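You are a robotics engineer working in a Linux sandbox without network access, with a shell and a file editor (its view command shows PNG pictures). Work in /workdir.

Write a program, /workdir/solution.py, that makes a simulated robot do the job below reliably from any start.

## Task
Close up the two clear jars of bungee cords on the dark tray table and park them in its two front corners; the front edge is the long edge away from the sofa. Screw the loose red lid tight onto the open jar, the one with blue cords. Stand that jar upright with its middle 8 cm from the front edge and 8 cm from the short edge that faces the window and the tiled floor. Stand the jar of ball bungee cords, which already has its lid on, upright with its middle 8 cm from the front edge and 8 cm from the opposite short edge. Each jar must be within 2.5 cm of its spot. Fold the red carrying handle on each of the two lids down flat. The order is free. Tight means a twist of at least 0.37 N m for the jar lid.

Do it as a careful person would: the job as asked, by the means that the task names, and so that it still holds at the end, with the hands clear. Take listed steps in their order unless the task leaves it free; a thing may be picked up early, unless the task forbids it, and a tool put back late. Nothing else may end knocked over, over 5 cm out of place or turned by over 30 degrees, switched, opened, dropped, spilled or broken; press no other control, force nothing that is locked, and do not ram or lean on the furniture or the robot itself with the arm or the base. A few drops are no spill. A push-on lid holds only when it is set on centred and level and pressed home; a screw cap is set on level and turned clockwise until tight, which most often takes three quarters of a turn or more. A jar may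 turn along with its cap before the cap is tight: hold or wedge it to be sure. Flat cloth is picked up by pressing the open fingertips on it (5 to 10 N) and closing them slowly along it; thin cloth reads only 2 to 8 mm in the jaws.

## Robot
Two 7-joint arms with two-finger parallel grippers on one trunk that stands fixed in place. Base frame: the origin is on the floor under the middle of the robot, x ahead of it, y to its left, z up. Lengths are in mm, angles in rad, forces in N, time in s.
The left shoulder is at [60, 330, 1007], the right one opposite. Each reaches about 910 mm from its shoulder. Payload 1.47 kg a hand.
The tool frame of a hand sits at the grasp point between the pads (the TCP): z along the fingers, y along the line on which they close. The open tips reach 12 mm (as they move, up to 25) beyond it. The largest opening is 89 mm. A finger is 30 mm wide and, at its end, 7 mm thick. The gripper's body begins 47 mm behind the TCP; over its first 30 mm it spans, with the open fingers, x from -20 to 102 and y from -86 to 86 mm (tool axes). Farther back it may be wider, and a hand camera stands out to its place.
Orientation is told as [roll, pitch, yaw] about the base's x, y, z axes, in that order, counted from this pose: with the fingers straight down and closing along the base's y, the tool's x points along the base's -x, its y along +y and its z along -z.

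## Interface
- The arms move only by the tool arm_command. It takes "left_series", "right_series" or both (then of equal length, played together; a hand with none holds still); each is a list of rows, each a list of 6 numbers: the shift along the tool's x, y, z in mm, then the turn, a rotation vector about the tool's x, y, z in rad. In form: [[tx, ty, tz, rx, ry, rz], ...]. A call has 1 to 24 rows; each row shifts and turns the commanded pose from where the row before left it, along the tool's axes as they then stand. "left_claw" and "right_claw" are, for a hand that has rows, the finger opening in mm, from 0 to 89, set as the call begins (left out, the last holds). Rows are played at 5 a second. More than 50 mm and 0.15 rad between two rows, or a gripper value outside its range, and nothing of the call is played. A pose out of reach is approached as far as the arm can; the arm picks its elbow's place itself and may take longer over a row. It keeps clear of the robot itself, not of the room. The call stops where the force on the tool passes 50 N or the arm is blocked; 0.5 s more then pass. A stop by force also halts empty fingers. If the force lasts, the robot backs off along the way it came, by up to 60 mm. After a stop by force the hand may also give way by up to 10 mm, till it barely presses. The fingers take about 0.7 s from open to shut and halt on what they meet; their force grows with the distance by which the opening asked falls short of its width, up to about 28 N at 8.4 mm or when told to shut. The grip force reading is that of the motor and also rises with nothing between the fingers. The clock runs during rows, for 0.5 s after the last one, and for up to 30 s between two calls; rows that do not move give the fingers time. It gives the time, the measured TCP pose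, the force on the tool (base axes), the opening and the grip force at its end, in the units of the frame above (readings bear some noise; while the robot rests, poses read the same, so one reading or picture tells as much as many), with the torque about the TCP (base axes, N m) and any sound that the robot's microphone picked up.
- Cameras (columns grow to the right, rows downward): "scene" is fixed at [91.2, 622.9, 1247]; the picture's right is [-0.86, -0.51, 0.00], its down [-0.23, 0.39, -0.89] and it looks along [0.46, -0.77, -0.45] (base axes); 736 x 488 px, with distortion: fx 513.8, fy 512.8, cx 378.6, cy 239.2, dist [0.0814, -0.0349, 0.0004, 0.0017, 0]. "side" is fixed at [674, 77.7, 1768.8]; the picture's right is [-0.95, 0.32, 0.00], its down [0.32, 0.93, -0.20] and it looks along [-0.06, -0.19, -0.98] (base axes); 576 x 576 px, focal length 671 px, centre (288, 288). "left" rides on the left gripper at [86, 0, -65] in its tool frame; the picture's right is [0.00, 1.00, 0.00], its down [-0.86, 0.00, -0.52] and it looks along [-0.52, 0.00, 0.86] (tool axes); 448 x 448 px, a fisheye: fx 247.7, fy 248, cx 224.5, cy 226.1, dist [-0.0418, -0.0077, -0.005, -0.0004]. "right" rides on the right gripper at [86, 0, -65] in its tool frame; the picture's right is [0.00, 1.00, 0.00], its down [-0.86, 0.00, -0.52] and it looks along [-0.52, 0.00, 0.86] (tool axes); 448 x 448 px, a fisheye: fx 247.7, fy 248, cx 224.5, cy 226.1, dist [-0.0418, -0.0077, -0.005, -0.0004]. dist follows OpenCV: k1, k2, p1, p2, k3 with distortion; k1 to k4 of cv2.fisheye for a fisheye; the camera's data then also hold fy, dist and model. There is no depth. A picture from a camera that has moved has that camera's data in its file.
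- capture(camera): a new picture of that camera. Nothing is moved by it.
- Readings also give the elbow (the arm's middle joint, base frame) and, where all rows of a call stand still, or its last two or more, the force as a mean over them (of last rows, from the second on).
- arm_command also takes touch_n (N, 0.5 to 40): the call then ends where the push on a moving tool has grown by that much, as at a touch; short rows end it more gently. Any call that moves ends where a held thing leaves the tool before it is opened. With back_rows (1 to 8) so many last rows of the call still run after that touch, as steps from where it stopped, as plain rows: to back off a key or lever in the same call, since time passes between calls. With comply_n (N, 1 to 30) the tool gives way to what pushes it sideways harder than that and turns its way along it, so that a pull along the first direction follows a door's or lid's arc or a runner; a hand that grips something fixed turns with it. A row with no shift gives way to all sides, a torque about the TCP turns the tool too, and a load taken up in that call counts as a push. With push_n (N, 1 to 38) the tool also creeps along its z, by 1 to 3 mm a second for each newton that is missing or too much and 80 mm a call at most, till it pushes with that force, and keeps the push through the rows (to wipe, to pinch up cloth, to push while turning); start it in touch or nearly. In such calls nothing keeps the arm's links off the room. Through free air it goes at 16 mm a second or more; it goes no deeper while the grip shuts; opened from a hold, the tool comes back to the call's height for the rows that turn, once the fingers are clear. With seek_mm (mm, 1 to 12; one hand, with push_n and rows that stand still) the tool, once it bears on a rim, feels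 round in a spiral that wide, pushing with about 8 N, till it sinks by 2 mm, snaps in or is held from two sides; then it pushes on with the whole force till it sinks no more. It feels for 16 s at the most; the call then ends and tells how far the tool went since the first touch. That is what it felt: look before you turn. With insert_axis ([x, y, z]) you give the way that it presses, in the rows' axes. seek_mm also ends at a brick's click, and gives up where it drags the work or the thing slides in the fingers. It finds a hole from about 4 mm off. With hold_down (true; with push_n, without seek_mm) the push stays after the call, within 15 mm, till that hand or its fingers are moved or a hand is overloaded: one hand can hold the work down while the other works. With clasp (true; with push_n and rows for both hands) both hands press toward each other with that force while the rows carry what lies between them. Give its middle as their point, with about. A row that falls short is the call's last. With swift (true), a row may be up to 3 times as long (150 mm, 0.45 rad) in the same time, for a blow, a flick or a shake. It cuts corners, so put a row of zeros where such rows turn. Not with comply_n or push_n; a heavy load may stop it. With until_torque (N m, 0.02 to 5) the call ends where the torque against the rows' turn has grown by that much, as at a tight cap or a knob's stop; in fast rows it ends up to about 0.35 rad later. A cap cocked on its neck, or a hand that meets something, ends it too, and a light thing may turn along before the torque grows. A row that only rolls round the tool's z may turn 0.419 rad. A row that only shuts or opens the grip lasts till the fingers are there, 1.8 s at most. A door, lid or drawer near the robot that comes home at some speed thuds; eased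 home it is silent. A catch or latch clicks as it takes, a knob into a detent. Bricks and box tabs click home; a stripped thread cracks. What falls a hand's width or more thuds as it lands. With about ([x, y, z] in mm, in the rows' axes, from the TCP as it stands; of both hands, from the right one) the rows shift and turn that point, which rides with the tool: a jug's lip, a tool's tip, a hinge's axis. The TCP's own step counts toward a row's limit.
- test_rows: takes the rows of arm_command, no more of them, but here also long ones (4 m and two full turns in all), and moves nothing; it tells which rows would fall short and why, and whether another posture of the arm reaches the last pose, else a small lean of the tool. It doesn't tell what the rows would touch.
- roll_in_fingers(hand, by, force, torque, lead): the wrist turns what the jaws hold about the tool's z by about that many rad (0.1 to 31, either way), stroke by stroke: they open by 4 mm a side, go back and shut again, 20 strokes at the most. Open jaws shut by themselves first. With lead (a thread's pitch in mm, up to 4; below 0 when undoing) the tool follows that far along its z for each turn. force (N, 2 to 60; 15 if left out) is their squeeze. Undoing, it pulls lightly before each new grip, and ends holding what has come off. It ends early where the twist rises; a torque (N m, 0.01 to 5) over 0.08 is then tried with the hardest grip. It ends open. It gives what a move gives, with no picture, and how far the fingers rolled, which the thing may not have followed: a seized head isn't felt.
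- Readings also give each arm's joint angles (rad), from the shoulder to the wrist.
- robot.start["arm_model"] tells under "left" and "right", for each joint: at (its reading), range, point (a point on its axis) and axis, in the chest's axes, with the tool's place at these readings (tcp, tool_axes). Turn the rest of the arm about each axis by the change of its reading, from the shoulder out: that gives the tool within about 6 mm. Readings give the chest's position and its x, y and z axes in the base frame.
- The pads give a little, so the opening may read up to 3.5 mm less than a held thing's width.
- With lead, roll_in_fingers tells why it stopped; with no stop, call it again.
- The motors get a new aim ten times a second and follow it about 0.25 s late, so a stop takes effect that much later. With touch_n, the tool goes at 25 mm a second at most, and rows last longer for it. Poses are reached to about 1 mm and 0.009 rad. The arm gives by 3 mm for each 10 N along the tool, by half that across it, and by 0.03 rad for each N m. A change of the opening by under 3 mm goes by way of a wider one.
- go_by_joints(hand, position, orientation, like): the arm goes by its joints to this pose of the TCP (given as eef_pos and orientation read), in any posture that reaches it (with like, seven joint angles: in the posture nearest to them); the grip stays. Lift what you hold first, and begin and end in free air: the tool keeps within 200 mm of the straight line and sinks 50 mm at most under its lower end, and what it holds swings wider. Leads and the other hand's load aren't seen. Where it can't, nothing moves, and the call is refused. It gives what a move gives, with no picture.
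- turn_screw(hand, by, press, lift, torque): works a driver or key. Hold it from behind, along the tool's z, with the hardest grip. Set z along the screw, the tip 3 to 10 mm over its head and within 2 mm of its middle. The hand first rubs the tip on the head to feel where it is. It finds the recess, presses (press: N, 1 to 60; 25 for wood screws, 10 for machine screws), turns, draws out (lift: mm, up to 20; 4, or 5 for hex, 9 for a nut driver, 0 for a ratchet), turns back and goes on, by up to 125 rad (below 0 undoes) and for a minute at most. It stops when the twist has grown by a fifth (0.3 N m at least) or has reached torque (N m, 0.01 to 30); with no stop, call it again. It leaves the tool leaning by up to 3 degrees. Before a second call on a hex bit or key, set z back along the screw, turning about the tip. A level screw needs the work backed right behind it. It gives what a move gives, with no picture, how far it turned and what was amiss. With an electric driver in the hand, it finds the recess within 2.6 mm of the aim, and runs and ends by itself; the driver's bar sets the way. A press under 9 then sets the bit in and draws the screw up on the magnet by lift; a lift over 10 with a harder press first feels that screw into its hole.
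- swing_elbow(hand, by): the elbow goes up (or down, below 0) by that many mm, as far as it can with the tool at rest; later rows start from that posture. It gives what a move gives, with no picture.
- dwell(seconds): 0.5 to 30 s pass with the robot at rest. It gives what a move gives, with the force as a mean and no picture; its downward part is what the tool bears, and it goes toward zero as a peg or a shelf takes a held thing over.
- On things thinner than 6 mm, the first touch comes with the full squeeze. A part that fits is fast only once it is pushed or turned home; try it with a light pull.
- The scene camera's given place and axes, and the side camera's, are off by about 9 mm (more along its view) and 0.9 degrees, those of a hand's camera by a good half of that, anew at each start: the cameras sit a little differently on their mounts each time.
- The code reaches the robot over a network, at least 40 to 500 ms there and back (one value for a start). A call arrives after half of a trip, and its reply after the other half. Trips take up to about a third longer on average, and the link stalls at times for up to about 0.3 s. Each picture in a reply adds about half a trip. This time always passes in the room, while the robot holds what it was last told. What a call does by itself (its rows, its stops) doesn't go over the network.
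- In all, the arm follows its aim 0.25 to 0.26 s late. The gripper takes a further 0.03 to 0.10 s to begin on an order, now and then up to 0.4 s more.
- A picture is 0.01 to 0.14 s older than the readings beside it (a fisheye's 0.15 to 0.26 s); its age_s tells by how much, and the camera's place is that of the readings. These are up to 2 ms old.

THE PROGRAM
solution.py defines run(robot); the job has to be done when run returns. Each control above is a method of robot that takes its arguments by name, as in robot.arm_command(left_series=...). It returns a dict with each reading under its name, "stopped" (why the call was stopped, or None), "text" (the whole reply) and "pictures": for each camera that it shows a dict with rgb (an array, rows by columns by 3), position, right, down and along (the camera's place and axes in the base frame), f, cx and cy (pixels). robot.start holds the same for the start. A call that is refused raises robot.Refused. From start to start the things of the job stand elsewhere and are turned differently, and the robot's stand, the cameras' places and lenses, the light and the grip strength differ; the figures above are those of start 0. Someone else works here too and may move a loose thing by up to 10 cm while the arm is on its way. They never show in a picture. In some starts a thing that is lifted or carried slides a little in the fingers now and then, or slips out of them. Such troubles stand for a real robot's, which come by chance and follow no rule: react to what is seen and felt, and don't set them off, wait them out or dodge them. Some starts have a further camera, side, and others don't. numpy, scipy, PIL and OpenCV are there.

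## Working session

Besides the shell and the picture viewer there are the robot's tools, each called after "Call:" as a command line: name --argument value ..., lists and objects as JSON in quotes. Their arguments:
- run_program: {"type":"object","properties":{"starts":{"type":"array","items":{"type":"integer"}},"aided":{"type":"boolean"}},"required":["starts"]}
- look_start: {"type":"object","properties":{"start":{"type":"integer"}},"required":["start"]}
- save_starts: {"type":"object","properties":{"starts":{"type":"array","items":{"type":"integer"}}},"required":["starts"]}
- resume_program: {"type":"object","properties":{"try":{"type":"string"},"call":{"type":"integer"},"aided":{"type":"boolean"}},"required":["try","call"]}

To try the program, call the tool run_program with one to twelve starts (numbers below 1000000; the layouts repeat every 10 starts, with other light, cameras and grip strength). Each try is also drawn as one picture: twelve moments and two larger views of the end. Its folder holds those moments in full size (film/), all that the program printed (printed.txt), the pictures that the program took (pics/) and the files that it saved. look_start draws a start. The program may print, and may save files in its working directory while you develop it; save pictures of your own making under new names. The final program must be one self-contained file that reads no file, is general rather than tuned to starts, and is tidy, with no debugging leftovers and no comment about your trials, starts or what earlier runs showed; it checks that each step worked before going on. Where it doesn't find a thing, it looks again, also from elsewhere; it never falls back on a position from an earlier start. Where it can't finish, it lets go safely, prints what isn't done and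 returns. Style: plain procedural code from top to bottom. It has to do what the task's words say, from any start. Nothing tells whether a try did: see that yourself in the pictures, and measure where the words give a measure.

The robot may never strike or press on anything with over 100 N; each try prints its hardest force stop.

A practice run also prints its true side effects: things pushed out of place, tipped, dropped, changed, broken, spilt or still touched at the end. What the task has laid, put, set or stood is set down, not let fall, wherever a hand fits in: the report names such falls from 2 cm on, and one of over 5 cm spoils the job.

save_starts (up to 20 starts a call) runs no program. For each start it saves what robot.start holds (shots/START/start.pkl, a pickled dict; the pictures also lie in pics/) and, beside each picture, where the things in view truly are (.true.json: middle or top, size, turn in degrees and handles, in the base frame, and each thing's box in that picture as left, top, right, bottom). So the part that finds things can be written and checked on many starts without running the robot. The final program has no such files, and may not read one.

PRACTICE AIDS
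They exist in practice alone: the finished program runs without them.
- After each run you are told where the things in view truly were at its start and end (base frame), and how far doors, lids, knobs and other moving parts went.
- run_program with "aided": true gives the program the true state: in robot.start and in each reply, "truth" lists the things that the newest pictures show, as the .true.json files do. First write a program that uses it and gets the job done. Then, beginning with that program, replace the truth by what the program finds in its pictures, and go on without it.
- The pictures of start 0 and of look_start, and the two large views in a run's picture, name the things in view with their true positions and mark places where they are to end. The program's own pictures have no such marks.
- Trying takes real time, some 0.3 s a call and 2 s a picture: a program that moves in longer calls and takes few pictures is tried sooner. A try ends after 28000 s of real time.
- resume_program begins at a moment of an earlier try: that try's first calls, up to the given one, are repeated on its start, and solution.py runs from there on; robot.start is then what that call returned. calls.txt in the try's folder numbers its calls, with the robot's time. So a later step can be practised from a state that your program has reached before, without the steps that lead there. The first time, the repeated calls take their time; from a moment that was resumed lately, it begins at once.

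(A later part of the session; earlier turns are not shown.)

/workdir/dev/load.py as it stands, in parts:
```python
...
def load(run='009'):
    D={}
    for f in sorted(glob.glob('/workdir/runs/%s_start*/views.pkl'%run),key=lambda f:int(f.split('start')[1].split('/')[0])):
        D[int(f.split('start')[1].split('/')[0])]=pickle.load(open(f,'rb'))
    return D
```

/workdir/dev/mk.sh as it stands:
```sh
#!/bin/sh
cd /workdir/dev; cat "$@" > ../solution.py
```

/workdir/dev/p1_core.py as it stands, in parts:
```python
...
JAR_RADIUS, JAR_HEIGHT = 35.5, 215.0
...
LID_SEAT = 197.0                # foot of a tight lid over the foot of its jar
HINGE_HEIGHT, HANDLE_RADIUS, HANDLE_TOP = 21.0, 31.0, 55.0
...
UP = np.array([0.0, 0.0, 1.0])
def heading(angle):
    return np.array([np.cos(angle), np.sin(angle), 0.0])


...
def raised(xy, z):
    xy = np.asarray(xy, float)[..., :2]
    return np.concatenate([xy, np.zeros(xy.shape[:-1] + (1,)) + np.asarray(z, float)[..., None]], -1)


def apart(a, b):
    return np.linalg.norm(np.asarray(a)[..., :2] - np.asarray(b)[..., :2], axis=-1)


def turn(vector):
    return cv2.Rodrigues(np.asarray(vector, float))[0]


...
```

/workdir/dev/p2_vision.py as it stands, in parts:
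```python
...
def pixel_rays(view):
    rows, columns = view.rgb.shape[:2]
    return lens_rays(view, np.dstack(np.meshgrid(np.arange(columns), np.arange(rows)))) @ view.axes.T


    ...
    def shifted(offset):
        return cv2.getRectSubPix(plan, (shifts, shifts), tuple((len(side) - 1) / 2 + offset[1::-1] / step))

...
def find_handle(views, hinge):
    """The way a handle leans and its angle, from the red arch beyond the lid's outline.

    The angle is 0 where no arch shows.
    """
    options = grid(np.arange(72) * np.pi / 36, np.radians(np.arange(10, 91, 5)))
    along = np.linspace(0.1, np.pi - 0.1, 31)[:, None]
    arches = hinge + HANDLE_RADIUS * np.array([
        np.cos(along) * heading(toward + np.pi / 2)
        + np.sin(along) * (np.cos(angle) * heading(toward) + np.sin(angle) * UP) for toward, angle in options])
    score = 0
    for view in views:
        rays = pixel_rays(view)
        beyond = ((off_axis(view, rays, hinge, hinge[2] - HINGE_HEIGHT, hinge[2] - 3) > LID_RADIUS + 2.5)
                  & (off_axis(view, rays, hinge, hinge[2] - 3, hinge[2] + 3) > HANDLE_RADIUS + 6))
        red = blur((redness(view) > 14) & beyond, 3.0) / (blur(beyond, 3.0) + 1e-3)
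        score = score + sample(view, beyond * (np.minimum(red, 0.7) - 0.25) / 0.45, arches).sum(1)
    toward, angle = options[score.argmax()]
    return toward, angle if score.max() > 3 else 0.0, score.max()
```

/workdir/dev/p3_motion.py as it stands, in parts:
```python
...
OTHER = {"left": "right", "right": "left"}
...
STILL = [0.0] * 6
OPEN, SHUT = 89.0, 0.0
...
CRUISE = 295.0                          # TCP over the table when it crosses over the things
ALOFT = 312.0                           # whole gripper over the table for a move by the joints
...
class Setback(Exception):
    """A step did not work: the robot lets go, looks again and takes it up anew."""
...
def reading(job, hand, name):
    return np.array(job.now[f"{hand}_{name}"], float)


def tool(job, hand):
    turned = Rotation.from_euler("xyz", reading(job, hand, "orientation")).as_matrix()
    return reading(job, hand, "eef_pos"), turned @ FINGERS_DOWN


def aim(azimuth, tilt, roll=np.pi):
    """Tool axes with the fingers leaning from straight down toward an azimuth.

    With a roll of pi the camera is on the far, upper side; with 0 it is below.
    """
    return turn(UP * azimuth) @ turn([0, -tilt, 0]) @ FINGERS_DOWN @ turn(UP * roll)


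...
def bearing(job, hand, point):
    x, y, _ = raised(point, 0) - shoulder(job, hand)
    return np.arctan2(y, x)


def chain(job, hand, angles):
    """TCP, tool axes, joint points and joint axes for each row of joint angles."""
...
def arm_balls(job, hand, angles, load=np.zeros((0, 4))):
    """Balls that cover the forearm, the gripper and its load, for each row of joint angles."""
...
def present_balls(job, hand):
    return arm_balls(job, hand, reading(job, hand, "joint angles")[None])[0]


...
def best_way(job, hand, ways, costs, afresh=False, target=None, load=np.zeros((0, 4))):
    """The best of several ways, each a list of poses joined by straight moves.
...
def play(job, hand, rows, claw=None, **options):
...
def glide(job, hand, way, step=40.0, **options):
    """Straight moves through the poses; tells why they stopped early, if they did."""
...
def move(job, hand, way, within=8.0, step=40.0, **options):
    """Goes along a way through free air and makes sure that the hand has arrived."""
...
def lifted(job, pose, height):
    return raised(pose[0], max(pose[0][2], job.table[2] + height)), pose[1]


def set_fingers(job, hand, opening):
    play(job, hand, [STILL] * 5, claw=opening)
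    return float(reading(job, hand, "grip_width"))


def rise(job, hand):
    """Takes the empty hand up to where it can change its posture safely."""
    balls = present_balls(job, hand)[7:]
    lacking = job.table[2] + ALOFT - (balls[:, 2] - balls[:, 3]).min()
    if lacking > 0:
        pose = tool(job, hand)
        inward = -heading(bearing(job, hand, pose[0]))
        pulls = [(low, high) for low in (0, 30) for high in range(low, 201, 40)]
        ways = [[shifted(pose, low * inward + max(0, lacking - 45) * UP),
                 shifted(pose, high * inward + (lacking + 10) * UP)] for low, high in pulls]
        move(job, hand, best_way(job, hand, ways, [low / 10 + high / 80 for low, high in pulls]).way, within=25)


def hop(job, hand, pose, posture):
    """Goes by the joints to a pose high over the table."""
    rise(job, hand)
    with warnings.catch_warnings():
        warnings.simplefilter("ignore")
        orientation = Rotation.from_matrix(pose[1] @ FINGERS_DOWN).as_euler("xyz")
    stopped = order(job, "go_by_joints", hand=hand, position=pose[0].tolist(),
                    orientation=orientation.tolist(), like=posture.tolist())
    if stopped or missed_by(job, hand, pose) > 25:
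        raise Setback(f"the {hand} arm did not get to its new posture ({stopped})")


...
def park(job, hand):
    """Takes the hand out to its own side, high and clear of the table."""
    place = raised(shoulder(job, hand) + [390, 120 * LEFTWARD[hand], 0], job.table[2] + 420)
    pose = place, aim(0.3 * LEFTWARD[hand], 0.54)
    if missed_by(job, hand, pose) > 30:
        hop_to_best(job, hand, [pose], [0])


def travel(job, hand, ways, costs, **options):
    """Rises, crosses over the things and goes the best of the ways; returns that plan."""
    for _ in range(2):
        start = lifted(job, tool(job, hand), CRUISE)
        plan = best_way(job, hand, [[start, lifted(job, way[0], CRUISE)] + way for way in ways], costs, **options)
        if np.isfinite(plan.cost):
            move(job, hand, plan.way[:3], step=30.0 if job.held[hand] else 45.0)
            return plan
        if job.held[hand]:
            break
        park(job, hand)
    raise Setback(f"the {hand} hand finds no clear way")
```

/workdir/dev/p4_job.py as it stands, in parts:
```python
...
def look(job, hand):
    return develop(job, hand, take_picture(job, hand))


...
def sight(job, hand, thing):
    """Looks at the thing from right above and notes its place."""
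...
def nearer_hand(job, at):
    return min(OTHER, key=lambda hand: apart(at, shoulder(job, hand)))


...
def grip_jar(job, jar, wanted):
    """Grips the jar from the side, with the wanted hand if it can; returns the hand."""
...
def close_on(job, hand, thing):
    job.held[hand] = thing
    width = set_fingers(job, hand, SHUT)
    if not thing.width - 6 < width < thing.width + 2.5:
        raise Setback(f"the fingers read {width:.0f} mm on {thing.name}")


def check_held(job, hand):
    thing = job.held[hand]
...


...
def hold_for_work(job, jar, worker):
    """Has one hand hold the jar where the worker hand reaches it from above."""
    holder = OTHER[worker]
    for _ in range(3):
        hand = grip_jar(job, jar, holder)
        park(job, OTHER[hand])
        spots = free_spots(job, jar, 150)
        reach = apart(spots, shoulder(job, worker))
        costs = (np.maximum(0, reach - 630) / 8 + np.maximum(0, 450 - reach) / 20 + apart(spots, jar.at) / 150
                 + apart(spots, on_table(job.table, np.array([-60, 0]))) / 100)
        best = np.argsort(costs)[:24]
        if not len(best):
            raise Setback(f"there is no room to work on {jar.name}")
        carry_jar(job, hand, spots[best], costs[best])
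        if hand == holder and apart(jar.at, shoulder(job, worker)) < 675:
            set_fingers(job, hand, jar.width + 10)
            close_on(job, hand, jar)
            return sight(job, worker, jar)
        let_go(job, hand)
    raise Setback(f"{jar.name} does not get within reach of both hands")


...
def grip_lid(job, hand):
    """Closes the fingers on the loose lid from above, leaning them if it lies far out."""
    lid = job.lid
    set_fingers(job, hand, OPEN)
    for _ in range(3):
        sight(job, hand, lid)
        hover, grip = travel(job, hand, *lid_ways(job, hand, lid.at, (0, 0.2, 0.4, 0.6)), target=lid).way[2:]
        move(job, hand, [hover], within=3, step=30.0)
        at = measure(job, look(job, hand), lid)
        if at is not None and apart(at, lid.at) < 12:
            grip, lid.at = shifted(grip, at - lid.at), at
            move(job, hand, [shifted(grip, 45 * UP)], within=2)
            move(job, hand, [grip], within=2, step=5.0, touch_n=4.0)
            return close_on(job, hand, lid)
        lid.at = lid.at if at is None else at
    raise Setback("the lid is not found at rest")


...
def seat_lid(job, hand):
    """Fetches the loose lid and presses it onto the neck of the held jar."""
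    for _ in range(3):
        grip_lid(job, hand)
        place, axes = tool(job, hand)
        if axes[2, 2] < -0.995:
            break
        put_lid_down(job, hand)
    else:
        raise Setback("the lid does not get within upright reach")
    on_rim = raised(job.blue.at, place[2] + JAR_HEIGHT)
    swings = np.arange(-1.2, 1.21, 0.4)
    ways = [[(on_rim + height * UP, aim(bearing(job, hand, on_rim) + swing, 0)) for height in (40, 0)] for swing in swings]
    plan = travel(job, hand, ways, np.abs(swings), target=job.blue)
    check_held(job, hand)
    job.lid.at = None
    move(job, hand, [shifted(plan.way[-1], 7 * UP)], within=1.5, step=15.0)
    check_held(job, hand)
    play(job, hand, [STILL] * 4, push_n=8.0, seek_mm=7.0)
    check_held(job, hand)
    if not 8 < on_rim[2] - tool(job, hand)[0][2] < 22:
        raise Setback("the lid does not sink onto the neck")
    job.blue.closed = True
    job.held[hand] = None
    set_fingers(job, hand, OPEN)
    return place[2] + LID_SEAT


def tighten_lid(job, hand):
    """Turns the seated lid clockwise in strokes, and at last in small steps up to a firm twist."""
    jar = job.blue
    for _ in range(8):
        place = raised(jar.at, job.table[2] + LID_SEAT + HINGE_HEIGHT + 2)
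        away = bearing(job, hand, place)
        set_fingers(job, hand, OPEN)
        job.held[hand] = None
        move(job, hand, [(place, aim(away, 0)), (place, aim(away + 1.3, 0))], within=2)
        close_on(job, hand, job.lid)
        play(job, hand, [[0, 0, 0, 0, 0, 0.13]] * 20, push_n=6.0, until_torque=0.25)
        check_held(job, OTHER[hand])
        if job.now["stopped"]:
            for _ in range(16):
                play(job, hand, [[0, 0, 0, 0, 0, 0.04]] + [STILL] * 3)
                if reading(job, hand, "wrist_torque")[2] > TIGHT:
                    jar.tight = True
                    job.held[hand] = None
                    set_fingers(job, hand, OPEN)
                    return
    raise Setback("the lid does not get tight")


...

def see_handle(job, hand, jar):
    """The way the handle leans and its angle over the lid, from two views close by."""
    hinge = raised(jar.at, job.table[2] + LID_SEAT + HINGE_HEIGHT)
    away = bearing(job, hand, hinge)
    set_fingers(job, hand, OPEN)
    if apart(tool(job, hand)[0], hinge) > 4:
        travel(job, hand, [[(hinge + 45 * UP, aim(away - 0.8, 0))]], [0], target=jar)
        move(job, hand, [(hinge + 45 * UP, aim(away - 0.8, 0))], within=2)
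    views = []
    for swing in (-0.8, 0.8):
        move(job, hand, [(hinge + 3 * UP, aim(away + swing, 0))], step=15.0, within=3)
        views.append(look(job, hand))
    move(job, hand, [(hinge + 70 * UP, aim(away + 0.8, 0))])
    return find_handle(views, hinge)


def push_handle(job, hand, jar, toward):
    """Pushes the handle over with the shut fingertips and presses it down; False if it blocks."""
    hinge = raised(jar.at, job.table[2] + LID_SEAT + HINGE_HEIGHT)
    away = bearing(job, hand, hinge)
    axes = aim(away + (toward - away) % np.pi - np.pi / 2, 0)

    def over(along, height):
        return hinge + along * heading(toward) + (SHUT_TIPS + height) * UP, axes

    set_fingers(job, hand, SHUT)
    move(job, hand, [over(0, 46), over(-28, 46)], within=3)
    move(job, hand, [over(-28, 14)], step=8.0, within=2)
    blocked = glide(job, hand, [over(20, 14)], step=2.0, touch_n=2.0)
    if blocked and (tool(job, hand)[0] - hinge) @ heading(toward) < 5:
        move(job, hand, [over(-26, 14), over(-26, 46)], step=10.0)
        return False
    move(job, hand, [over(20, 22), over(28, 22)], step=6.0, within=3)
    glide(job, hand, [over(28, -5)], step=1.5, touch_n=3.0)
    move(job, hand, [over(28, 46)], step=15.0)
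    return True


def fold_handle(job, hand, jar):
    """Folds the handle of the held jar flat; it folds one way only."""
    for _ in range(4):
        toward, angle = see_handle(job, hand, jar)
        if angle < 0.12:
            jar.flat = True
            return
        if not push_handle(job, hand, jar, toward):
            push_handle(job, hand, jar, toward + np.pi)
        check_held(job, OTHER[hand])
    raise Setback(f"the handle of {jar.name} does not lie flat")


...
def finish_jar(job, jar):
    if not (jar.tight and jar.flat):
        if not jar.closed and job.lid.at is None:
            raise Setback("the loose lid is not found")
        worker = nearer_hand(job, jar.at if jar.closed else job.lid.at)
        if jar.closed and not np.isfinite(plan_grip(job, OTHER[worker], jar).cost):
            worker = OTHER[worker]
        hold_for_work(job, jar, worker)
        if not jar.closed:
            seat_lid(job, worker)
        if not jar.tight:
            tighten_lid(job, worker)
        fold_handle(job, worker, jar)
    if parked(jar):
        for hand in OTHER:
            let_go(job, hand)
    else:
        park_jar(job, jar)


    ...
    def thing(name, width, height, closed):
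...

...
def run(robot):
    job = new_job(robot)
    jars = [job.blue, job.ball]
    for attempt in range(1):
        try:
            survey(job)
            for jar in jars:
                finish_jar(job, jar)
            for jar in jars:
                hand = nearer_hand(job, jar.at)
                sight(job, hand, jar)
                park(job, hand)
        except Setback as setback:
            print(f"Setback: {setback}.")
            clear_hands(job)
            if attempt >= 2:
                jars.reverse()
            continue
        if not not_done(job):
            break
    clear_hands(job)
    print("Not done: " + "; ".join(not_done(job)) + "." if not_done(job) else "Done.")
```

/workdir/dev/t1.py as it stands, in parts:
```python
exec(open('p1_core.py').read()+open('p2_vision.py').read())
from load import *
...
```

```bash
cd /workdir/dev; python3 - <<'E'
import re
def sub(fn,a,b,cnt=1):
    s=open(fn).read(); assert a in s,(fn,a); open(fn,'w').write(s.replace(a,b))
def between(fn,a,b,new):
    s=open(fn).read(); i=s.index(a); j=s.index(b,i) if b else len(s); open(fn,'w').write(s[:i]+new+s[j:])
sub('p2_vision.py','''    score = 0
    for view in views:
        rays = pixel_rays(view)
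        beyond''','''    arches = np.array([arches + rise * UP for rise in (-2.5, 0, 2.5)])
    score = 0
    for view in views:
        rays = pixel_rays(view)
        beyond''')
sub('p2_vision.py','''arches).sum(1)
    toward, angle = options[score.argmax()]
    return toward, angle if score.max() > 3 else 0.0, score.max()''','''arches).sum(-1)
    toward, angle = options[score.max(0).argmax()]
    return toward, angle if score.max() > 4 else 0.0''')
between('p3_motion.py','def rise(','def hop(','''def rise(job, hand, height):
    """Lifts the hand till all of it is this high over the table, drawing it in where it must."""
    balls = present_balls(job, hand)[7:]
    lacking = job.table[2] + height - (balls[:, 2] - balls[:, 3]).min()
    if lacking > 0:
        pose = tool(job, hand)
        below = [thing for thing in job.things if thing.at is not None and apart(thing.at, pose[0]) < 45]
        inward = -heading(bearing(job, hand, pose[0]))
        pulls = [(low, high) for low in (0, 30) for high in range(low, 201, 30)]
        ways = [[shifted(pose, low * inward + min(lacking, 65) * UP),
                 shifted(pose, high * inward + (lacking + 8) * UP)] for low, high in pulls]
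        plan = best_way(job, hand, ways, [low / 5 + high / 60 for low, high in pulls], target=(below or [None])[0])
        move(job, hand, plan.way, within=25, step=30.0)


''')
sub('p3_motion.py','''    """Goes by the joints to a pose high over the table."""
    rise(job, hand)''','''    """Goes by the joints to a pose high over the table."""
    rise(job, hand, ALOFT)''')
between('p3_motion.py','def travel(',None,'''def travel(job, hand, ways, costs, **options):
    """Crosses over the things to the first pose of the best of the ways; returns that way."""
    rise(job, hand, CRUISE - 25)
    for _ in range(2):
        plan = best_way(job, hand, [[lifted(job, way[0], CRUISE)] + way for way in ways], costs, **options)
        if np.isfinite(plan.cost):
            move(job, hand, plan.way[:2], step=30.0 if job.held[hand] else 45.0)
            return plan.way[1:]
        if job.held[hand]:
            break
        park(job, hand)
    raise Setback(f"the {hand} hand finds no clear way")
''')
sub('p3_motion.py','''def set_fingers(job, hand, opening):
    play(job, hand, [STILL] * 5, claw=opening)
''','''def set_fingers(job, hand, opening):
    if abs(reading(job, hand, "grip_width") - opening) > 1.5:
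        play(job, hand, [STILL] * 5, claw=opening)
''')
f='p4_job.py'
sub(f,"target=lid).way[2:]","target=lid)")
sub(f,'''    rise(job, hand)
''','''    rise(job, hand, ALOFT)
''')
sub(f,'''    lid = job.lid
    place, axes = tool(job, hand)
    lid.at = raised(place, job.table[2])
''','''    lid = job.lid
    if tool(job, hand)[0][2] > job.table[2] + 60:
        rise(job, hand, CRUISE - 25)
    place, axes = tool(job, hand)
    lid.at = raised(place, job.table[2])
''')
between(f,'    on_rim = raised(job.blue.at','def see_handle','''    on_rim = raised(job.blue.at, place[2] + JAR_HEIGHT)
    swings = np.arange(-1.2, 1.21, 0.4)
    ways = [[(on_rim + height * UP, aim(bearing(job, hand, on_rim) + swing, 0)) for height in (40, 0)] for swing in swings]
    axes = travel(job, hand, ways, np.abs(swings), target=job.blue)[1][1]
    check_held(job, hand)
    job.lid.at = None
    # The lid is a close fit: where it does not drop on, it is tried again a little turned.
    for twist in (0, 0.26, 0.13, -0.13, 0.04, 0.3):
        move(job, hand, [(on_rim + 6 * UP, axes @ turn(-twist * UP))], within=1.5, step=15.0)
        check_held(job, hand)
        play(job, hand, [STILL] * 4, push_n=8.0, seek_mm=7.0)
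        check_held(job, hand)
        if 9 < on_rim[2] - tool(job, hand)[0][2] < 22:
            job.blue.closed, job.lid.turned, job.held[hand] = True, 0.0, None
            return
        move(job, hand, [(raised(tool(job, hand)[0], on_rim[2] + 6), tool(job, hand)[1])], step=6.0)
    raise Setback("the lid does not sink onto the neck")


def tighten_lid(job, hand):
    """Turns the seated lid clockwise in strokes, and at last in small steps up to a firm twist."""
    jar = job.blue
    place = raised(jar.at, job.table[2] + LID_SEAT + HINGE_HEIGHT + 2)
    away = bearing(job, hand, place)
    for _ in range(8):
        job.held[hand] = None
        set_fingers(job, hand, OPEN)
        move(job, hand, [(place, aim(away, 0)), (place, aim(away + 1.3, 0))], within=2)
        close_on(job, hand, job.lid)
        if play(job, hand, [[0, 0, 0, 0, 0, 0.13]] * 20, push_n=6.0, until_torque=0.25):
            twists = [0.0]
            while len(twists) < 16 and twists[-1] < FIRM_TWIST:
                play(job, hand, [[0, 0, 0, 0, 0, 0.04]] + [STILL] * 3)
                twists.append(reading(job, hand, "wrist_torque")[2])
            if twists[-1] >= FIRM_TWIST or sorted(twists)[-3] > LEAST_TWIST:
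                jar.tight, job.held[hand] = True, None
                set_fingers(job, hand, OPEN)
                return
        check_held(job, OTHER[hand])
    raise Setback("the lid does not get tight")


LEAST_TWIST, FIRM_TWIST = 0.45, 0.57


# ---------------------------------------------------------------- the handles

''')
between(f,'def see_handle','def push_handle','''def see_handle(job, hand, jar, toward):
    """Looks at the handle from close by, from behind it if it is known which way it leans."""
    hinge = raised(jar.at, job.table[2] + LID_SEAT + HINGE_HEIGHT)
    away = bearing(job, hand, hinge)
    if toward is not None:
        away += np.clip((toward - away) % (2 * np.pi) - np.pi, -1.3, 1.3)
    poses = [(hinge + 3 * UP, aim(away + swing, 0)) for swing in (-0.9, 0, 0.9)]
    set_fingers(job, hand, OPEN)
    if apart(tool(job, hand)[0], hinge) > 4:
        travel(job, hand, [[shifted(poses[0], 45 * UP)]], [0], target=jar)
        move(job, hand, [shifted(poses[0], 45 * UP)], within=2)
    views = []
    for pose in poses:
        move(job, hand, [pose], step=15.0, within=3)
        views.append(look(job, hand))
    move(job, hand, [shifted(poses[-1], 68 * UP)])
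    return find_handle(views, hinge)


''')
sub(f,'''    glide(job, hand, [over(28, -5)], step=1.5, touch_n=3.0)
''','''    play(job, hand, [STILL] * 18, push_n=4.0)
''')
between(f,'''    for _ in range(4):
        toward, angle = see_handle''','    raise Setback(f"the handle of','''    toward = None
    for _ in range(5):
        toward, angle = see_handle(job, hand, jar, toward)
        if angle == 0:
            jar.flat = True
            return
        if not push_handle(job, hand, jar, toward):
            toward += np.pi
            push_handle(job, hand, jar, toward)
        check_held(job, OTHER[hand])
''')
sub(f,'''    """Has one hand hold the jar where the worker hand reaches it from above."""
    holder = OTHER[worker]
    for _ in range(3):
        hand = grip_jar(job, jar, holder)
''','''    """Has one hand hold the jar where the other, the worker, reaches it from above."""
    for _ in range(3):
        hand = grip_jar(job, jar, OTHER.get(worker))
        worker = worker or OTHER[hand]
''')
sub(f,"if hand == holder and apart","if hand != worker and apart")
sub(f,"            return sight(job, worker, jar)\n","            sight(job, worker, jar)\n            return worker\n")
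between(f,"        worker = nearer_hand(job, jar.at if","        if not jar.closed:\n            seat","        worker = hold_for_work(job, jar, None if jar.closed else nearer_hand(job, job.lid.at))\n")
sub(f,"for attempt in range(1):","for attempt in range(2):")
E
./mk.sh p1_core.py p2_vision.py p3_motion.py p4_job.py h.py
```

```text
(no output)
```

Call:
run_program --starts '[20,21,22,23,24,25,26,28]' --aided true

```text
start 20: the program ran to its end; ended at 433 s after 245 calls; force stops 0; side effects: none; picture: runs/017_start20/film.png
truly, at the start (base frame, mm): blue-cord bungee jar middle [768.0, -20.0, 767.0], turned -90.0 degrees; tray table top [657.0, -50.0, 660.0], turned -90.0 degrees; blue-cord bungee jar handle middle [730.0, 100.0, 702.0], turned to 90.0 degrees (shut 0.0, open 100.0); ball bungee jar middle [798.0, -200.0, 767.0], turned -90.0 degrees; ball bungee jar handle middle [798.0, -201.0, 899.0], turned to 90.0 degrees (shut 0.0, open 100.0)
truly, at the end (base frame, mm): blue-cord bungee jar middle [535.0, 164.0, 767.0], turned -58.0 degrees; tray table top [657.0, -50.0, 660.0], turned -90.0 degrees; blue-cord bungee jar handle middle [536.0, 143.0, 878.0], turned to -0.0 degrees (shut 0.0, open 100.0); ball bungee jar middle [537.0, -269.0, 767.0], turned -92.0 degrees; ball bungee jar handle middle [558.0, -267.0, 878.0], turned to -0.0 degrees (shut 0.0, open 100.0); jar lid middle [537.0, -269.0, 868.0], turned -92.0 degrees; jar lid middle [535.0, 164.0, 868.0], turned -87.0 degrees; strapped ball bungee bundle middle [537.0, -269.0, 754.0], turned -62.0 degrees; strapped blue-cord bungee bundle middle [535.0, 164.0, 754.0], turned 31.0 degrees
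truly, parts that move: blue-cord bungee jar handle turns from 0 (shut) to 100 (open) degrees: 90 at the start, -0 to 100 on the way, -0 at the end; ball bungee jar handle turns from 0 (shut) to 100 (open) degrees: 90 at the start, -0 to 90 on the way, -0 at the end
Done.
calls 245 pics 39 t 432 cpu 34

start 21: the program ran to its end; ended at 446 s after 239 calls; force stops 0; side effects: none; picture: runs/017_start21/film.png
truly, at the start (base frame, mm): blue-cord bungee jar middle [655.0, 80.0, 767.0], turned -90.0 degrees; tray table top [707.0, 50.0, 660.0], turned -90.0 degrees; blue-cord bungee jar handle middle [617.0, 200.0, 702.0], turned to 90.0 degrees (shut 0.0, open 100.0); ball bungee jar middle [685.0, -100.0, 767.0], turned -90.0 degrees; ball bungee jar handle middle [685.0, -101.0, 899.0], turned to 90.0 degrees (shut 0.0, open 100.0); jar lid middle [685.0, -100.0, 868.0], turned -90.0 degrees; strapped blue-cord bungee bundle middle [655.0, 80.0, 754.0], turned -2.0 degrees
truly, at the end (base frame, mm): blue-cord bungee jar middle [585.0, 263.0, 767.0], turned -74.0 degrees; tray table top [707.0, 50.0, 660.0], turned -90.0 degrees; blue-cord bungee jar handle middle [582.0, 242.0, 878.0], turned to -0.0 degrees (shut 0.0, open 100.0); ball bungee jar middle [585.0, -164.0, 767.0], turned -92.0 degrees; ball bungee jar handle middle [606.0, -162.0, 878.0], turned to -0.0 degrees (shut 0.0, open 100.0); jar lid middle [585.0, 263.0, 868.0], turned -95.0 degrees; jar lid middle [585.0, -164.0, 868.0], turned -92.0 degrees; strapped blue-cord bungee bundle middle [585.0, 263.0, 754.0], turned 15.0 degrees
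truly, parts that move: blue-cord bungee jar handle turns from 0 (shut) to 100 (open) degrees: 90 at the start, -0 to 100 on the way, -0 at the end; ball bungee jar handle turns from 0 (shut) to 100 (open) degrees: 90 at the start, -0 to 90 on the way, -0 at the end
Done.
calls 239 pics 37 t 446 cpu 33

start 22: the program ran to its end; ended at 493 s after 231 calls; force stops 0; side effects: none; picture: runs/017_start22/film.png
truly, at the start (base frame, mm): blue-cord bungee jar middle [657.0, 176.0, 767.0], turned -90.0 degrees; tray table top [657.0, 50.0, 660.0], turned -90.0 degrees; blue-cord bungee jar handle middle [619.0, 296.0, 702.0], turned to 90.0 degrees (shut 0.0, open 100.0); ball bungee jar middle [687.0, -4.0, 767.0], turned -90.0 degrees; ball bungee jar handle middle [687.0, -5.0, 899.0], turned to 90.0 degrees (shut 0.0, open 100.0); jar lid middle [687.0, -4.0, 868.0], turned -90.0 degrees; strapped ball bungee bundle middle [687.0, -4.0, 754.0], turned -58.0 degrees
truly, at the end (base frame, mm): blue-cord bungee jar middle [535.0, 263.0, 767.0], turned -75.0 degrees; tray table top [657.0, 50.0, 660.0], turned -90.0 degrees; blue-cord bungee jar handle middle [542.0, 243.0, 878.0], turned to -0.0 degrees (shut 0.0, open 100.0); ball bungee jar middle [534.0, -167.0, 767.0], turned -103.0 degrees; ball bungee jar handle middle [555.0, -168.0, 878.0], turned to -0.0 degrees (shut 0.0, open 100.0); jar lid middle [535.0, 263.0, 868.0], turned -69.0 degrees; jar lid middle [534.0, -167.0, 868.0], turned -103.0 degrees; strapped blue-cord bungee bundle middle [535.0, 262.0, 754.0], turned 15.0 degrees; strapped ball bungee bundle middle [534.0, -167.0, 754.0], turned -72.0 degrees
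truly, parts that move: blue-cord bungee jar handle turns from 0 (shut) to 100 (open) degrees: 90 at the start, -0 to 100 on the way, -0 at the end; ball bungee jar handle turns from 0 (shut) to 100 (open) degrees: 90 at the start, -0 to 90 on the way, -0 at the end
Done.
calls 231 pics 37 t 493 cpu 34

start 23: the program ran to its end; ended at 471 s after 226 calls; force stops 0; side effects: none; picture: runs/017_start23/film.png
truly, at the start (base frame, mm): blue-cord bungee jar middle [707.0, 36.0, 767.0], turned -90.0 degrees; tray table top [707.0, -50.0, 660.0], turned -90.0 degrees; blue-cord bungee jar handle middle [669.0, 156.0, 702.0], turned to 90.0 degrees (shut 0.0, open 100.0); ball bungee jar middle [737.0, -144.0, 767.0], turned -90.0 degrees; ball bungee jar handle middle [737.0, -145.0, 899.0], turned to 90.0 degrees (shut 0.0, open 100.0); jar lid middle [737.0, -144.0, 868.0], turned -90.0 degrees
truly, at the end (base frame, mm): blue-cord bungee jar middle [587.0, 163.0, 767.0], turned -77.0 degrees; tray table top [707.0, -50.0, 660.0], turned -90.0 degrees; blue-cord bungee jar handle middle [592.0, 142.0, 878.0], turned to -0.0 degrees (shut 0.0, open 100.0); ball bungee jar middle [587.0, -267.0, 767.0], turned -97.0 degrees; ball bungee jar handle middle [608.0, -267.0, 878.0], turned to -0.0 degrees (shut 0.0, open 100.0); jar lid middle [587.0, -267.0, 868.0], turned -97.0 degrees; jar lid middle [587.0, 163.0, 868.0], turned -74.0 degrees; strapped ball bungee bundle middle [587.0, -267.0, 754.0], turned -66.0 degrees
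truly, parts that move: blue-cord bungee jar handle turns from 0 (shut) to 100 (open) degrees: 90 at the start, -0 to 90 on the way, -0 at the end; ball bungee jar handle turns from 0 (shut) to 100 (open) degrees: 90 at the start, -0 to 90 on the way, -0 at the end
Done.
calls 226 pics 37 t 471 cpu 33

start 24: the program ran to its end; ended at 491 s after 253 calls; force stops 0; side effects: none; picture: runs/017_start24/film.png
truly, at the start (base frame, mm): blue-cord bungee jar middle [657.0, -44.0, 767.0], turned -90.0 degrees; tray table top [657.0, 0.0, 660.0], turned -90.0 degrees; blue-cord bungee jar handle middle [619.0, 76.0, 702.0], turned to 90.0 degrees (shut 0.0, open 100.0); ball bungee jar middle [687.0, -224.0, 767.0], turned -90.0 degrees; ball bungee jar handle middle [687.0, -225.0, 899.0], turned to 90.0 degrees (shut 0.0, open 100.0); strapped blue-cord bungee bundle middle [657.0, -44.0, 754.0], turned -2.0 degrees; jar lid middle [687.0, -224.0, 868.0], turned -90.0 degrees
truly, at the end (base frame, mm): blue-cord bungee jar middle [535.0, 210.0, 767.0], turned -58.0 degrees; tray table top [657.0, 0.0, 660.0], turned -90.0 degrees; blue-cord bungee jar handle middle [538.0, 190.0, 878.0], turned to -0.0 degrees (shut 0.0, open 100.0); ball bungee jar middle [538.0, -221.0, 767.0], turned -84.0 degrees; ball bungee jar handle middle [558.0, -216.0, 878.0], turned to -0.0 degrees (shut 0.0, open 100.0); jar lid middle [538.0, -221.0, 868.0], turned -84.0 degrees; jar lid middle [535.0, 210.0, 868.0], turned -79.0 degrees; strapped ball bungee bundle middle [538.0, -221.0, 754.0], turned -54.0 degrees; strapped blue-cord bungee bundle middle [535.0, 210.0, 754.0], turned 32.0 degrees
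truly, parts that move: blue-cord bungee jar handle turns from 0 (shut) to 100 (open) degrees: 90 at the start, -0 to 90 on the way, -0 at the end; ball bungee jar handle turns from 0 (shut) to 100 (open) degrees: 90 at the start, -0 to 90 on the way, -0 at the end
Setback: go_by_joints was refused: it found no way there; nothing moved.
Done.
calls 253 pics 44 t 491 cpu 35

start 25: the program ran to its end; ended at 439 s after 239 calls; force stops 0; side effects: none; picture: runs/017_start25/film.png
truly, at the start (base frame, mm): blue-cord bungee jar middle [796.0, -20.0, 767.0], turned -90.0 degrees; tray table top [707.0, -50.0, 660.0], turned -90.0 degrees; blue-cord bungee jar handle middle [758.0, 100.0, 702.0], turned to 90.0 degrees (shut 0.0, open 100.0); ball bungee jar middle [826.0, -200.0, 767.0], turned -90.0 degrees; ball bungee jar handle middle [826.0, -201.0, 899.0], turned to 90.0 degrees (shut 0.0, open 100.0); jar lid middle [826.0, -200.0, 868.0], turned -90.0 degrees
truly, at the end (base frame, mm): blue-cord bungee jar middle [587.0, 163.0, 767.0], turned -60.0 degrees; tray table top [707.0, -50.0, 660.0], turned -90.0 degrees; blue-cord bungee jar handle middle [588.0, 142.0, 878.0], turned to -0.0 degrees (shut 0.0, open 100.0); ball bungee jar middle [586.0, -266.0, 767.0], turned -92.0 degrees; ball bungee jar handle middle [606.0, -264.0, 878.0], turned to -0.0 degrees (shut 0.0, open 100.0); jar lid middle [586.0, -266.0, 868.0], turned -92.0 degrees; jar lid middle [587.0, 163.0, 868.0], turned -88.0 degrees; strapped ball bungee bundle middle [586.0, -266.0, 754.0], turned -61.0 degrees
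truly, parts that move: blue-cord bungee jar handle turns from 0 (shut) to 100 (open) degrees: 90 at the start, -0 to 100 on the way, -0 at the end; ball bungee jar handle turns from 0 (shut) to 100 (open) degrees: 90 at the start, -0 to 90 on the way, -0 at the end
Done.
calls 239 pics 39 t 439 cpu 32

start 26: the program ran to its end; ended at 544 s after 249 calls; force stops 0; side effects: none; picture: runs/017_start26/film.png
truly, at the start (base frame, mm): blue-cord bungee jar middle [841.0, 80.0, 767.0], turned -90.0 degrees; tray table top [707.0, 50.0, 660.0], turned -90.0 degrees; blue-cord bungee jar handle middle [803.0, 200.0, 702.0], turned to 90.0 degrees (shut 0.0, open 100.0); ball bungee jar middle [871.0, -100.0, 767.0], turned -90.0 degrees; ball bungee jar handle middle [871.0, -101.0, 899.0], turned to 90.0 degrees (shut 0.0, open 100.0)
truly, at the end (base frame, mm): blue-cord bungee jar middle [587.0, 261.0, 767.0], turned -47.0 degrees; tray table top [707.0, 50.0, 660.0], turned -90.0 degrees; blue-cord bungee jar handle middle [594.0, 241.0, 878.0], turned to -0.0 degrees (shut 0.0, open 100.0); ball bungee jar middle [584.0, -168.0, 767.0], turned -88.0 degrees; ball bungee jar handle middle [605.0, -164.0, 878.0], turned to -0.0 degrees (shut 0.0, open 100.0); jar lid middle [587.0, 261.0, 868.0], turned -70.0 degrees; jar lid middle [584.0, -168.0, 868.0], turned -88.0 degrees; strapped blue-cord bungee bundle middle [587.0, 261.0, 754.0], turned 43.0 degrees
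truly, parts that move: blue-cord bungee jar handle turns from 0 (shut) to 100 (open) degrees: 90 at the start, -0 to 100 on the way, -0 at the end; ball bungee jar handle turns from 0 (shut) to 100 (open) degrees: 90 at the start, -0 to 90 on the way, -0 at the end
Done.
calls 249 pics 39 t 544 cpu 33

start 28: the program ran to its end; ended at 472 s after 234 calls; force stops 0; side effects: none; picture: runs/017_start28/film.png
truly, at the start (base frame, mm): blue-cord bungee jar middle [719.0, -20.0, 767.0], turned -90.0 degrees; tray table top [657.0, -50.0, 660.0], turned -90.0 degrees; blue-cord bungee jar handle middle [681.0, 100.0, 702.0], turned to 90.0 degrees (shut 0.0, open 100.0); ball bungee jar middle [749.0, -200.0, 767.0], turned -90.0 degrees; ball bungee jar handle middle [749.0, -201.0, 899.0], turned to 90.0 degrees (shut 0.0, open 100.0); jar lid middle [749.0, -200.0, 868.0], turned -90.0 degrees
truly, at the end (base frame, mm): blue-cord bungee jar middle [537.0, 166.0, 767.0], turned -62.0 degrees; tray table top [657.0, -50.0, 660.0], turned -90.0 degrees; blue-cord bungee jar handle middle [538.0, 146.0, 878.0], turned to -0.0 degrees (shut 0.0, open 100.0); ball bungee jar middle [535.0, -268.0, 767.0], turned -93.0 degrees; ball bungee jar handle middle [556.0, -266.0, 878.0], turned to -0.0 degrees (shut 0.0, open 100.0); jar lid middle [535.0, -268.0, 868.0], turned -93.0 degrees; jar lid middle [537.0, 166.0, 868.0], turned -88.0 degrees; strapped ball bungee bundle middle [535.0, -268.0, 754.0], turned -63.0 degrees; strapped blue-cord bungee bundle middle [537.0, 166.0, 754.0], turned 28.0 degrees
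truly, parts that move: blue-cord bungee jar handle turns from 0 (shut) to 100 (open) degrees: 90 at the start, -0 to 90 on the way, -0 at the end; ball bungee jar handle turns from 0 (shut) to 100 (open) degrees: 90 at the start, -0 to 90 on the way, -0 at the end
Done.
calls 234 pics 37 t 472 cpu 34
```

```bash
cd /workdir/dev
cp ../solution.py v017.py; cat > sm.py <<'E'
import sys,glob,re,numpy as np
for d in sorted(glob.glob('/workdir/runs/%s_start*'%sys.argv[1]),key=lambda d:int(d.split('start')[1])):
    L=open(d+'/log.txt').read().split('\n')
    seeks=[l for l in L if 'seek_mm' in l]
    tw=[];on=False;strokes=0
    for l in L:
        if '> tighten_lid' in l: on=True
        elif re.match(r'\s*> ',l): on=False
        if on and 'until_torque' in l: strokes+=1
        if on and re.search(r'arm . 4  ',l): tw.append(float(re.search(r'Tz (\S+)',l)[1]))
    F=[(np.linalg.norm(eval(m[1])),l.split()[0]) for l in L for m in [re.search(r'F (\[[^]]*\])',l)] if m and 'push_n' not in l]
    tb=[l for l in L if l.strip().startswith('table')]
    push=[l.strip()[2] for l in L if l.strip() in('= True','= False')]
    ms=[float(m[1]) for l in L for m in [re.search(r'= \(array.*float32\(([\d.]+)\), np',l)] if m]
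    print(d.split('_')[-1],'seeks',len(seeks),'strokes',strokes,tw[-3:],'push',''.join(push),'Fmax %.0f %s'%max(F),'mouth min %.2f'%min(ms or [0]),re.search(r'\[[^]]*\]',tb[0])[0] if tb else '','grips',sum('> grip_jar' in l for l in L),sum('> grip_lid' in l for l in L))
    seen=set()
    for l in L:
        t=None
        if '!!' in l or 'REFUSED' in l: t=l.strip()
        elif 'stopped' in l and not any(k in l for k in('touch_n','seek_mm','until_torque')): t=l.split()[0]+' '+l[l.index('stopped'):]
        elif re.search('sound|hear|thud|click|crack',l): t=l.split()[0]+' '+l[-120:]
        if t and t not in seen: seen.add(t); print('     ',t[:200])
E
python3 sm.py 017; grep -B6 -A3 REFUSED ../runs/017_start24/log.txt | cut -c1-170
```

```text
start20 seeks 1 strokes 3 [0.55, 0.55, 0.67] push FTT Fmax 4 #226 mouth min 0.73 [657.5 -53.8 658.    0. ] grips 2 2
start21 seeks 2 strokes 3 [0.55, 0.54, 0.7] push FTT Fmax 4 #144 mouth min 0.75 [706.5  48.8 658.    0. ] grips 2 1
start22 seeks 2 strokes 3 [0.47, 0.43, 0.57] push FTT Fmax 4 #80 mouth min 0.84 [655.   46.2 658.2  -0. ] grips 2 1
start23 seeks 2 strokes 3 [0.52, 0.48, 0.63] push TT Fmax 4 #135 mouth min 0.84 [706.5 -53.8 658.1   0. ] grips 2 1
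start24 seeks 2 strokes 3 [0.45, 0.39, 0.61] push TT Fmax 8 #78 mouth min 0.80 [657.2  -4.2 659.6   0. ] grips 2 1
      #216 go_by_joints REFUSED it found no way there; nothing moved
      !! go_by_joints was refused: it found no way there; nothing moved
start25 seeks 1 strokes 3 [0.49, 0.48, 0.61] push FTT Fmax 4 #220 mouth min 0.78 [706.8 -54.2 658.   -0. ] grips 2 2
start26 seeks 2 strokes 3 [0.54, 0.53, 0.57] push FTT Fmax 4 #105 mouth min 0.79 [707.   46.  659.5  -0. ] grips 2 2
start28 seeks 2 strokes 3 [0.48, 0.45, 0.62] push TT Fmax 12 #142 mouth min 0.74 [656.8 -53.5 658.5   0. ] grips 2 1
    #211 t420 arm r 1  [535.4, -223.1, 810.7] F [0.4, -1.0, -4.4] Tz 0.01 w 67.5 q [-0.5  0.4  0.3  2.5  1.9  1.   0.2] 
    #212 t422 arm r 15 {'touch_n': 2.0} [536.1, -223.7, 800.5] F [0.6, -0.5, -3.2] Tz -0.02 w 67.5 q [-0.5  0.5  0.3  2.4  1.9  1.   0.2] stopped in row 10 (right hand): 
  > let_go right
    #213 t424 arm r 5 {'right_claw': 89.0} [536.2, -223.7, 800.3] F [0.8, 0.5, -0.2] Tz -0.01 w 88.6 q [-0.5  0.5  0.3  2.4  1.9  1.   0.2] 
    #214 t426 arm r 7  [477.8, -300.8, 805.4] F [0.3, 0.0, -0.1] Tz 0.01 w 88.6 q [-0.6  0.4  0.2  2.6  1.7  1.2  0.2] 
    #215 t429 arm r 10  [476.3, -302.1, 1060.9] F [-0.2, -0.8, 0.3] Tz 0.01 w 88.6 q [-0.7 -0.4  0.2  2.6  1.5  1.3  1. ] 
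  #216 go_by_joints REFUSED it found no way there; nothing moved
  !! go_by_joints was refused: it found no way there; nothing moved
> clear_hands
  > let_go left
```

View /workdir/runs/017_start26/film.png

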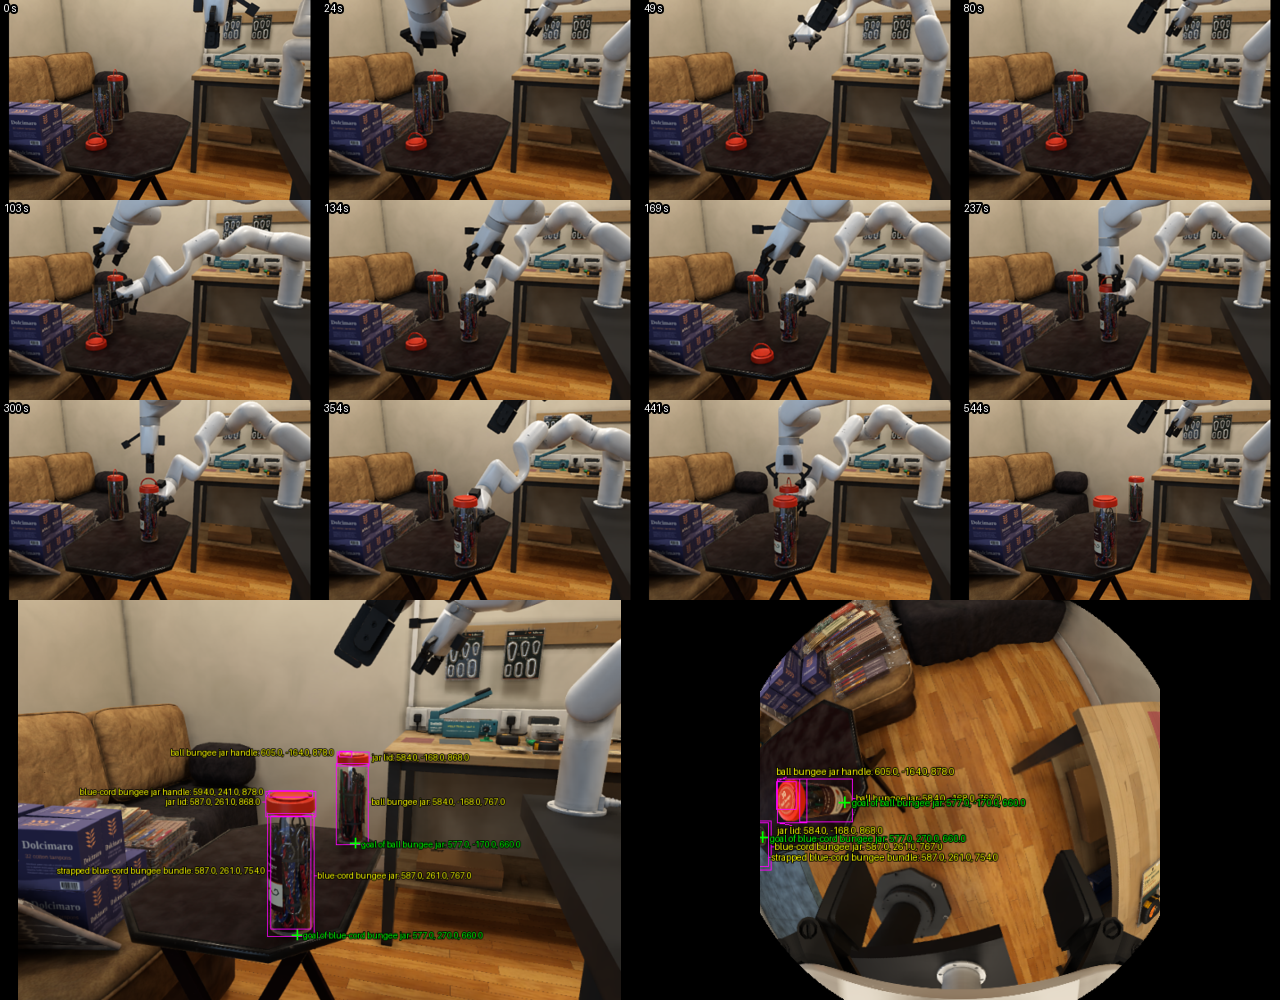

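```bash
cd /workdir/dev; grep -A12 REFUSED ../runs/017_start24/log.txt | cut -c1-150 | head -14; cat > /tmp/d.py <<'E'
exec(open('p1_core.py').read()+open('p2_vision.py').read()+open('p3_motion.py').read())
import pickle,time,re,glob
np.set_printoptions(precision=0,suppress=True,linewidth=170)
s=pickle.load(open('/workdir/shots/4/start.pkl','rb'))
job=SimpleNamespace(now=dict(s),model=s['arm_model'],things=[],table=np.array([657,0,660,0.]))
def path(h,a,b):
    q=a+np.linspace(0,1,15)[:,None]*(b-a); p,R,_,_=chain(job,h,q); B=arm_balls(job,h,q)[:,7:]
    d=p[-1]-p[0]; t=np.clip((p-p[0])@d/(d@d+1e-9),0,1); off=np.linalg.norm(p-p[0]-t[:,None]*d,axis=1).max()
    return min(p[0,2],p[-1,2])-p[:,2].min(),off,(B[...,2]-B[...,3]).min()
print(path('right',np.array([-0.7,-0.4,0.2,2.6,1.5,1.3,1.]),np.array([-0.3,-0.6,0,2.5,0,.7,0])))
out=[]
for f in glob.glob('/workdir/runs/017*/log.txt'):
    last={}
    for l in open(f):
        m=re.search(r't\d+ (arm|go_) ([lr]) .* q \[([^]]*)\]',l)
        if m:
            q=np.array(m[3].split(),float); h={'l':'left','r':'right'}[m[2]]
            if m[1]=='go_' and h in last: out.append(path(h,last[h],q))
            last[h]=q
out=np.array(out); print(len(out),np.sort(out[:,0])[-25:],np.sort(out[:,1])[-12:],np.sort(out[:,2])[:12])
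E
python3 - < /tmp/d.py
```

```text
  #216 go_by_joints REFUSED it found no way there; nothing moved
  !! go_by_joints was refused: it found no way there; nothing moved
> clear_hands
  > let_go left
  > let_go right
  #217 t432 go_ r 0  [450.4, -450.1, 1079.6] F [-0.2, -0.7, 0.3] Tz -0.01 w 88.6 q [-0.3 -0.6 -0.   2.5 -0.   0.8  0. ] 
> survey
  #218 t434 go_ l 0  [494.6, 122.0, 1017.2] F [0.1, -1.0, -0.3] Tz 0.0 w 89.0 q [-0.1 -0.3  0.3  2.7 -0.8 -0.4  0.7] 
  #220 cap 35 left blue[535. 210. 767.] ball[ 538. -221.  767.] bh[535. 210. 878.]
  #221 t438 go_ l 0  [535.8, -130.7, 1017.6] F [-0.1, -0.3, -0.5] Tz 0.0 w 89.0 q [ 1.2  0.6 -0.2  1.3 -0.7  1.2  1.7] 
  #223 cap 36 left blue[535. 210. 767.] ball[ 538. -221.  767.] bh[535. 210. 878.]
  #224 t445 go_ l 0  [627.1, 219.5, 1017.0] F [-0.2, 0.6, -0.5] Tz 0.02 w 89.0 q [-0.2  0.3  0.1  1.8  0.9  1.2 -1.9] 
  #226 cap 37 left blue[535. 210. 767.] ball[ 538. -221.  767.] bh[535. 210. 878.]
(np.float64(49.8596822874124), np.float64(68.70021659720192), np.float64(955.1243847265519))
186 [ 58.  58.  61.  64.  65.  65.  67.  68.  69.  70.  73.  74.  75.  75.  79. 116. 123. 127. 128. 169. 187. 213. 225. 231. 232.] [127. 129. 136. 157. 173. 192. 202. 216. 224. 232. 240. 243.] [802. 802. 816. 817. 827. 849. 883. 883. 888. 890. 894. 894.]
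```

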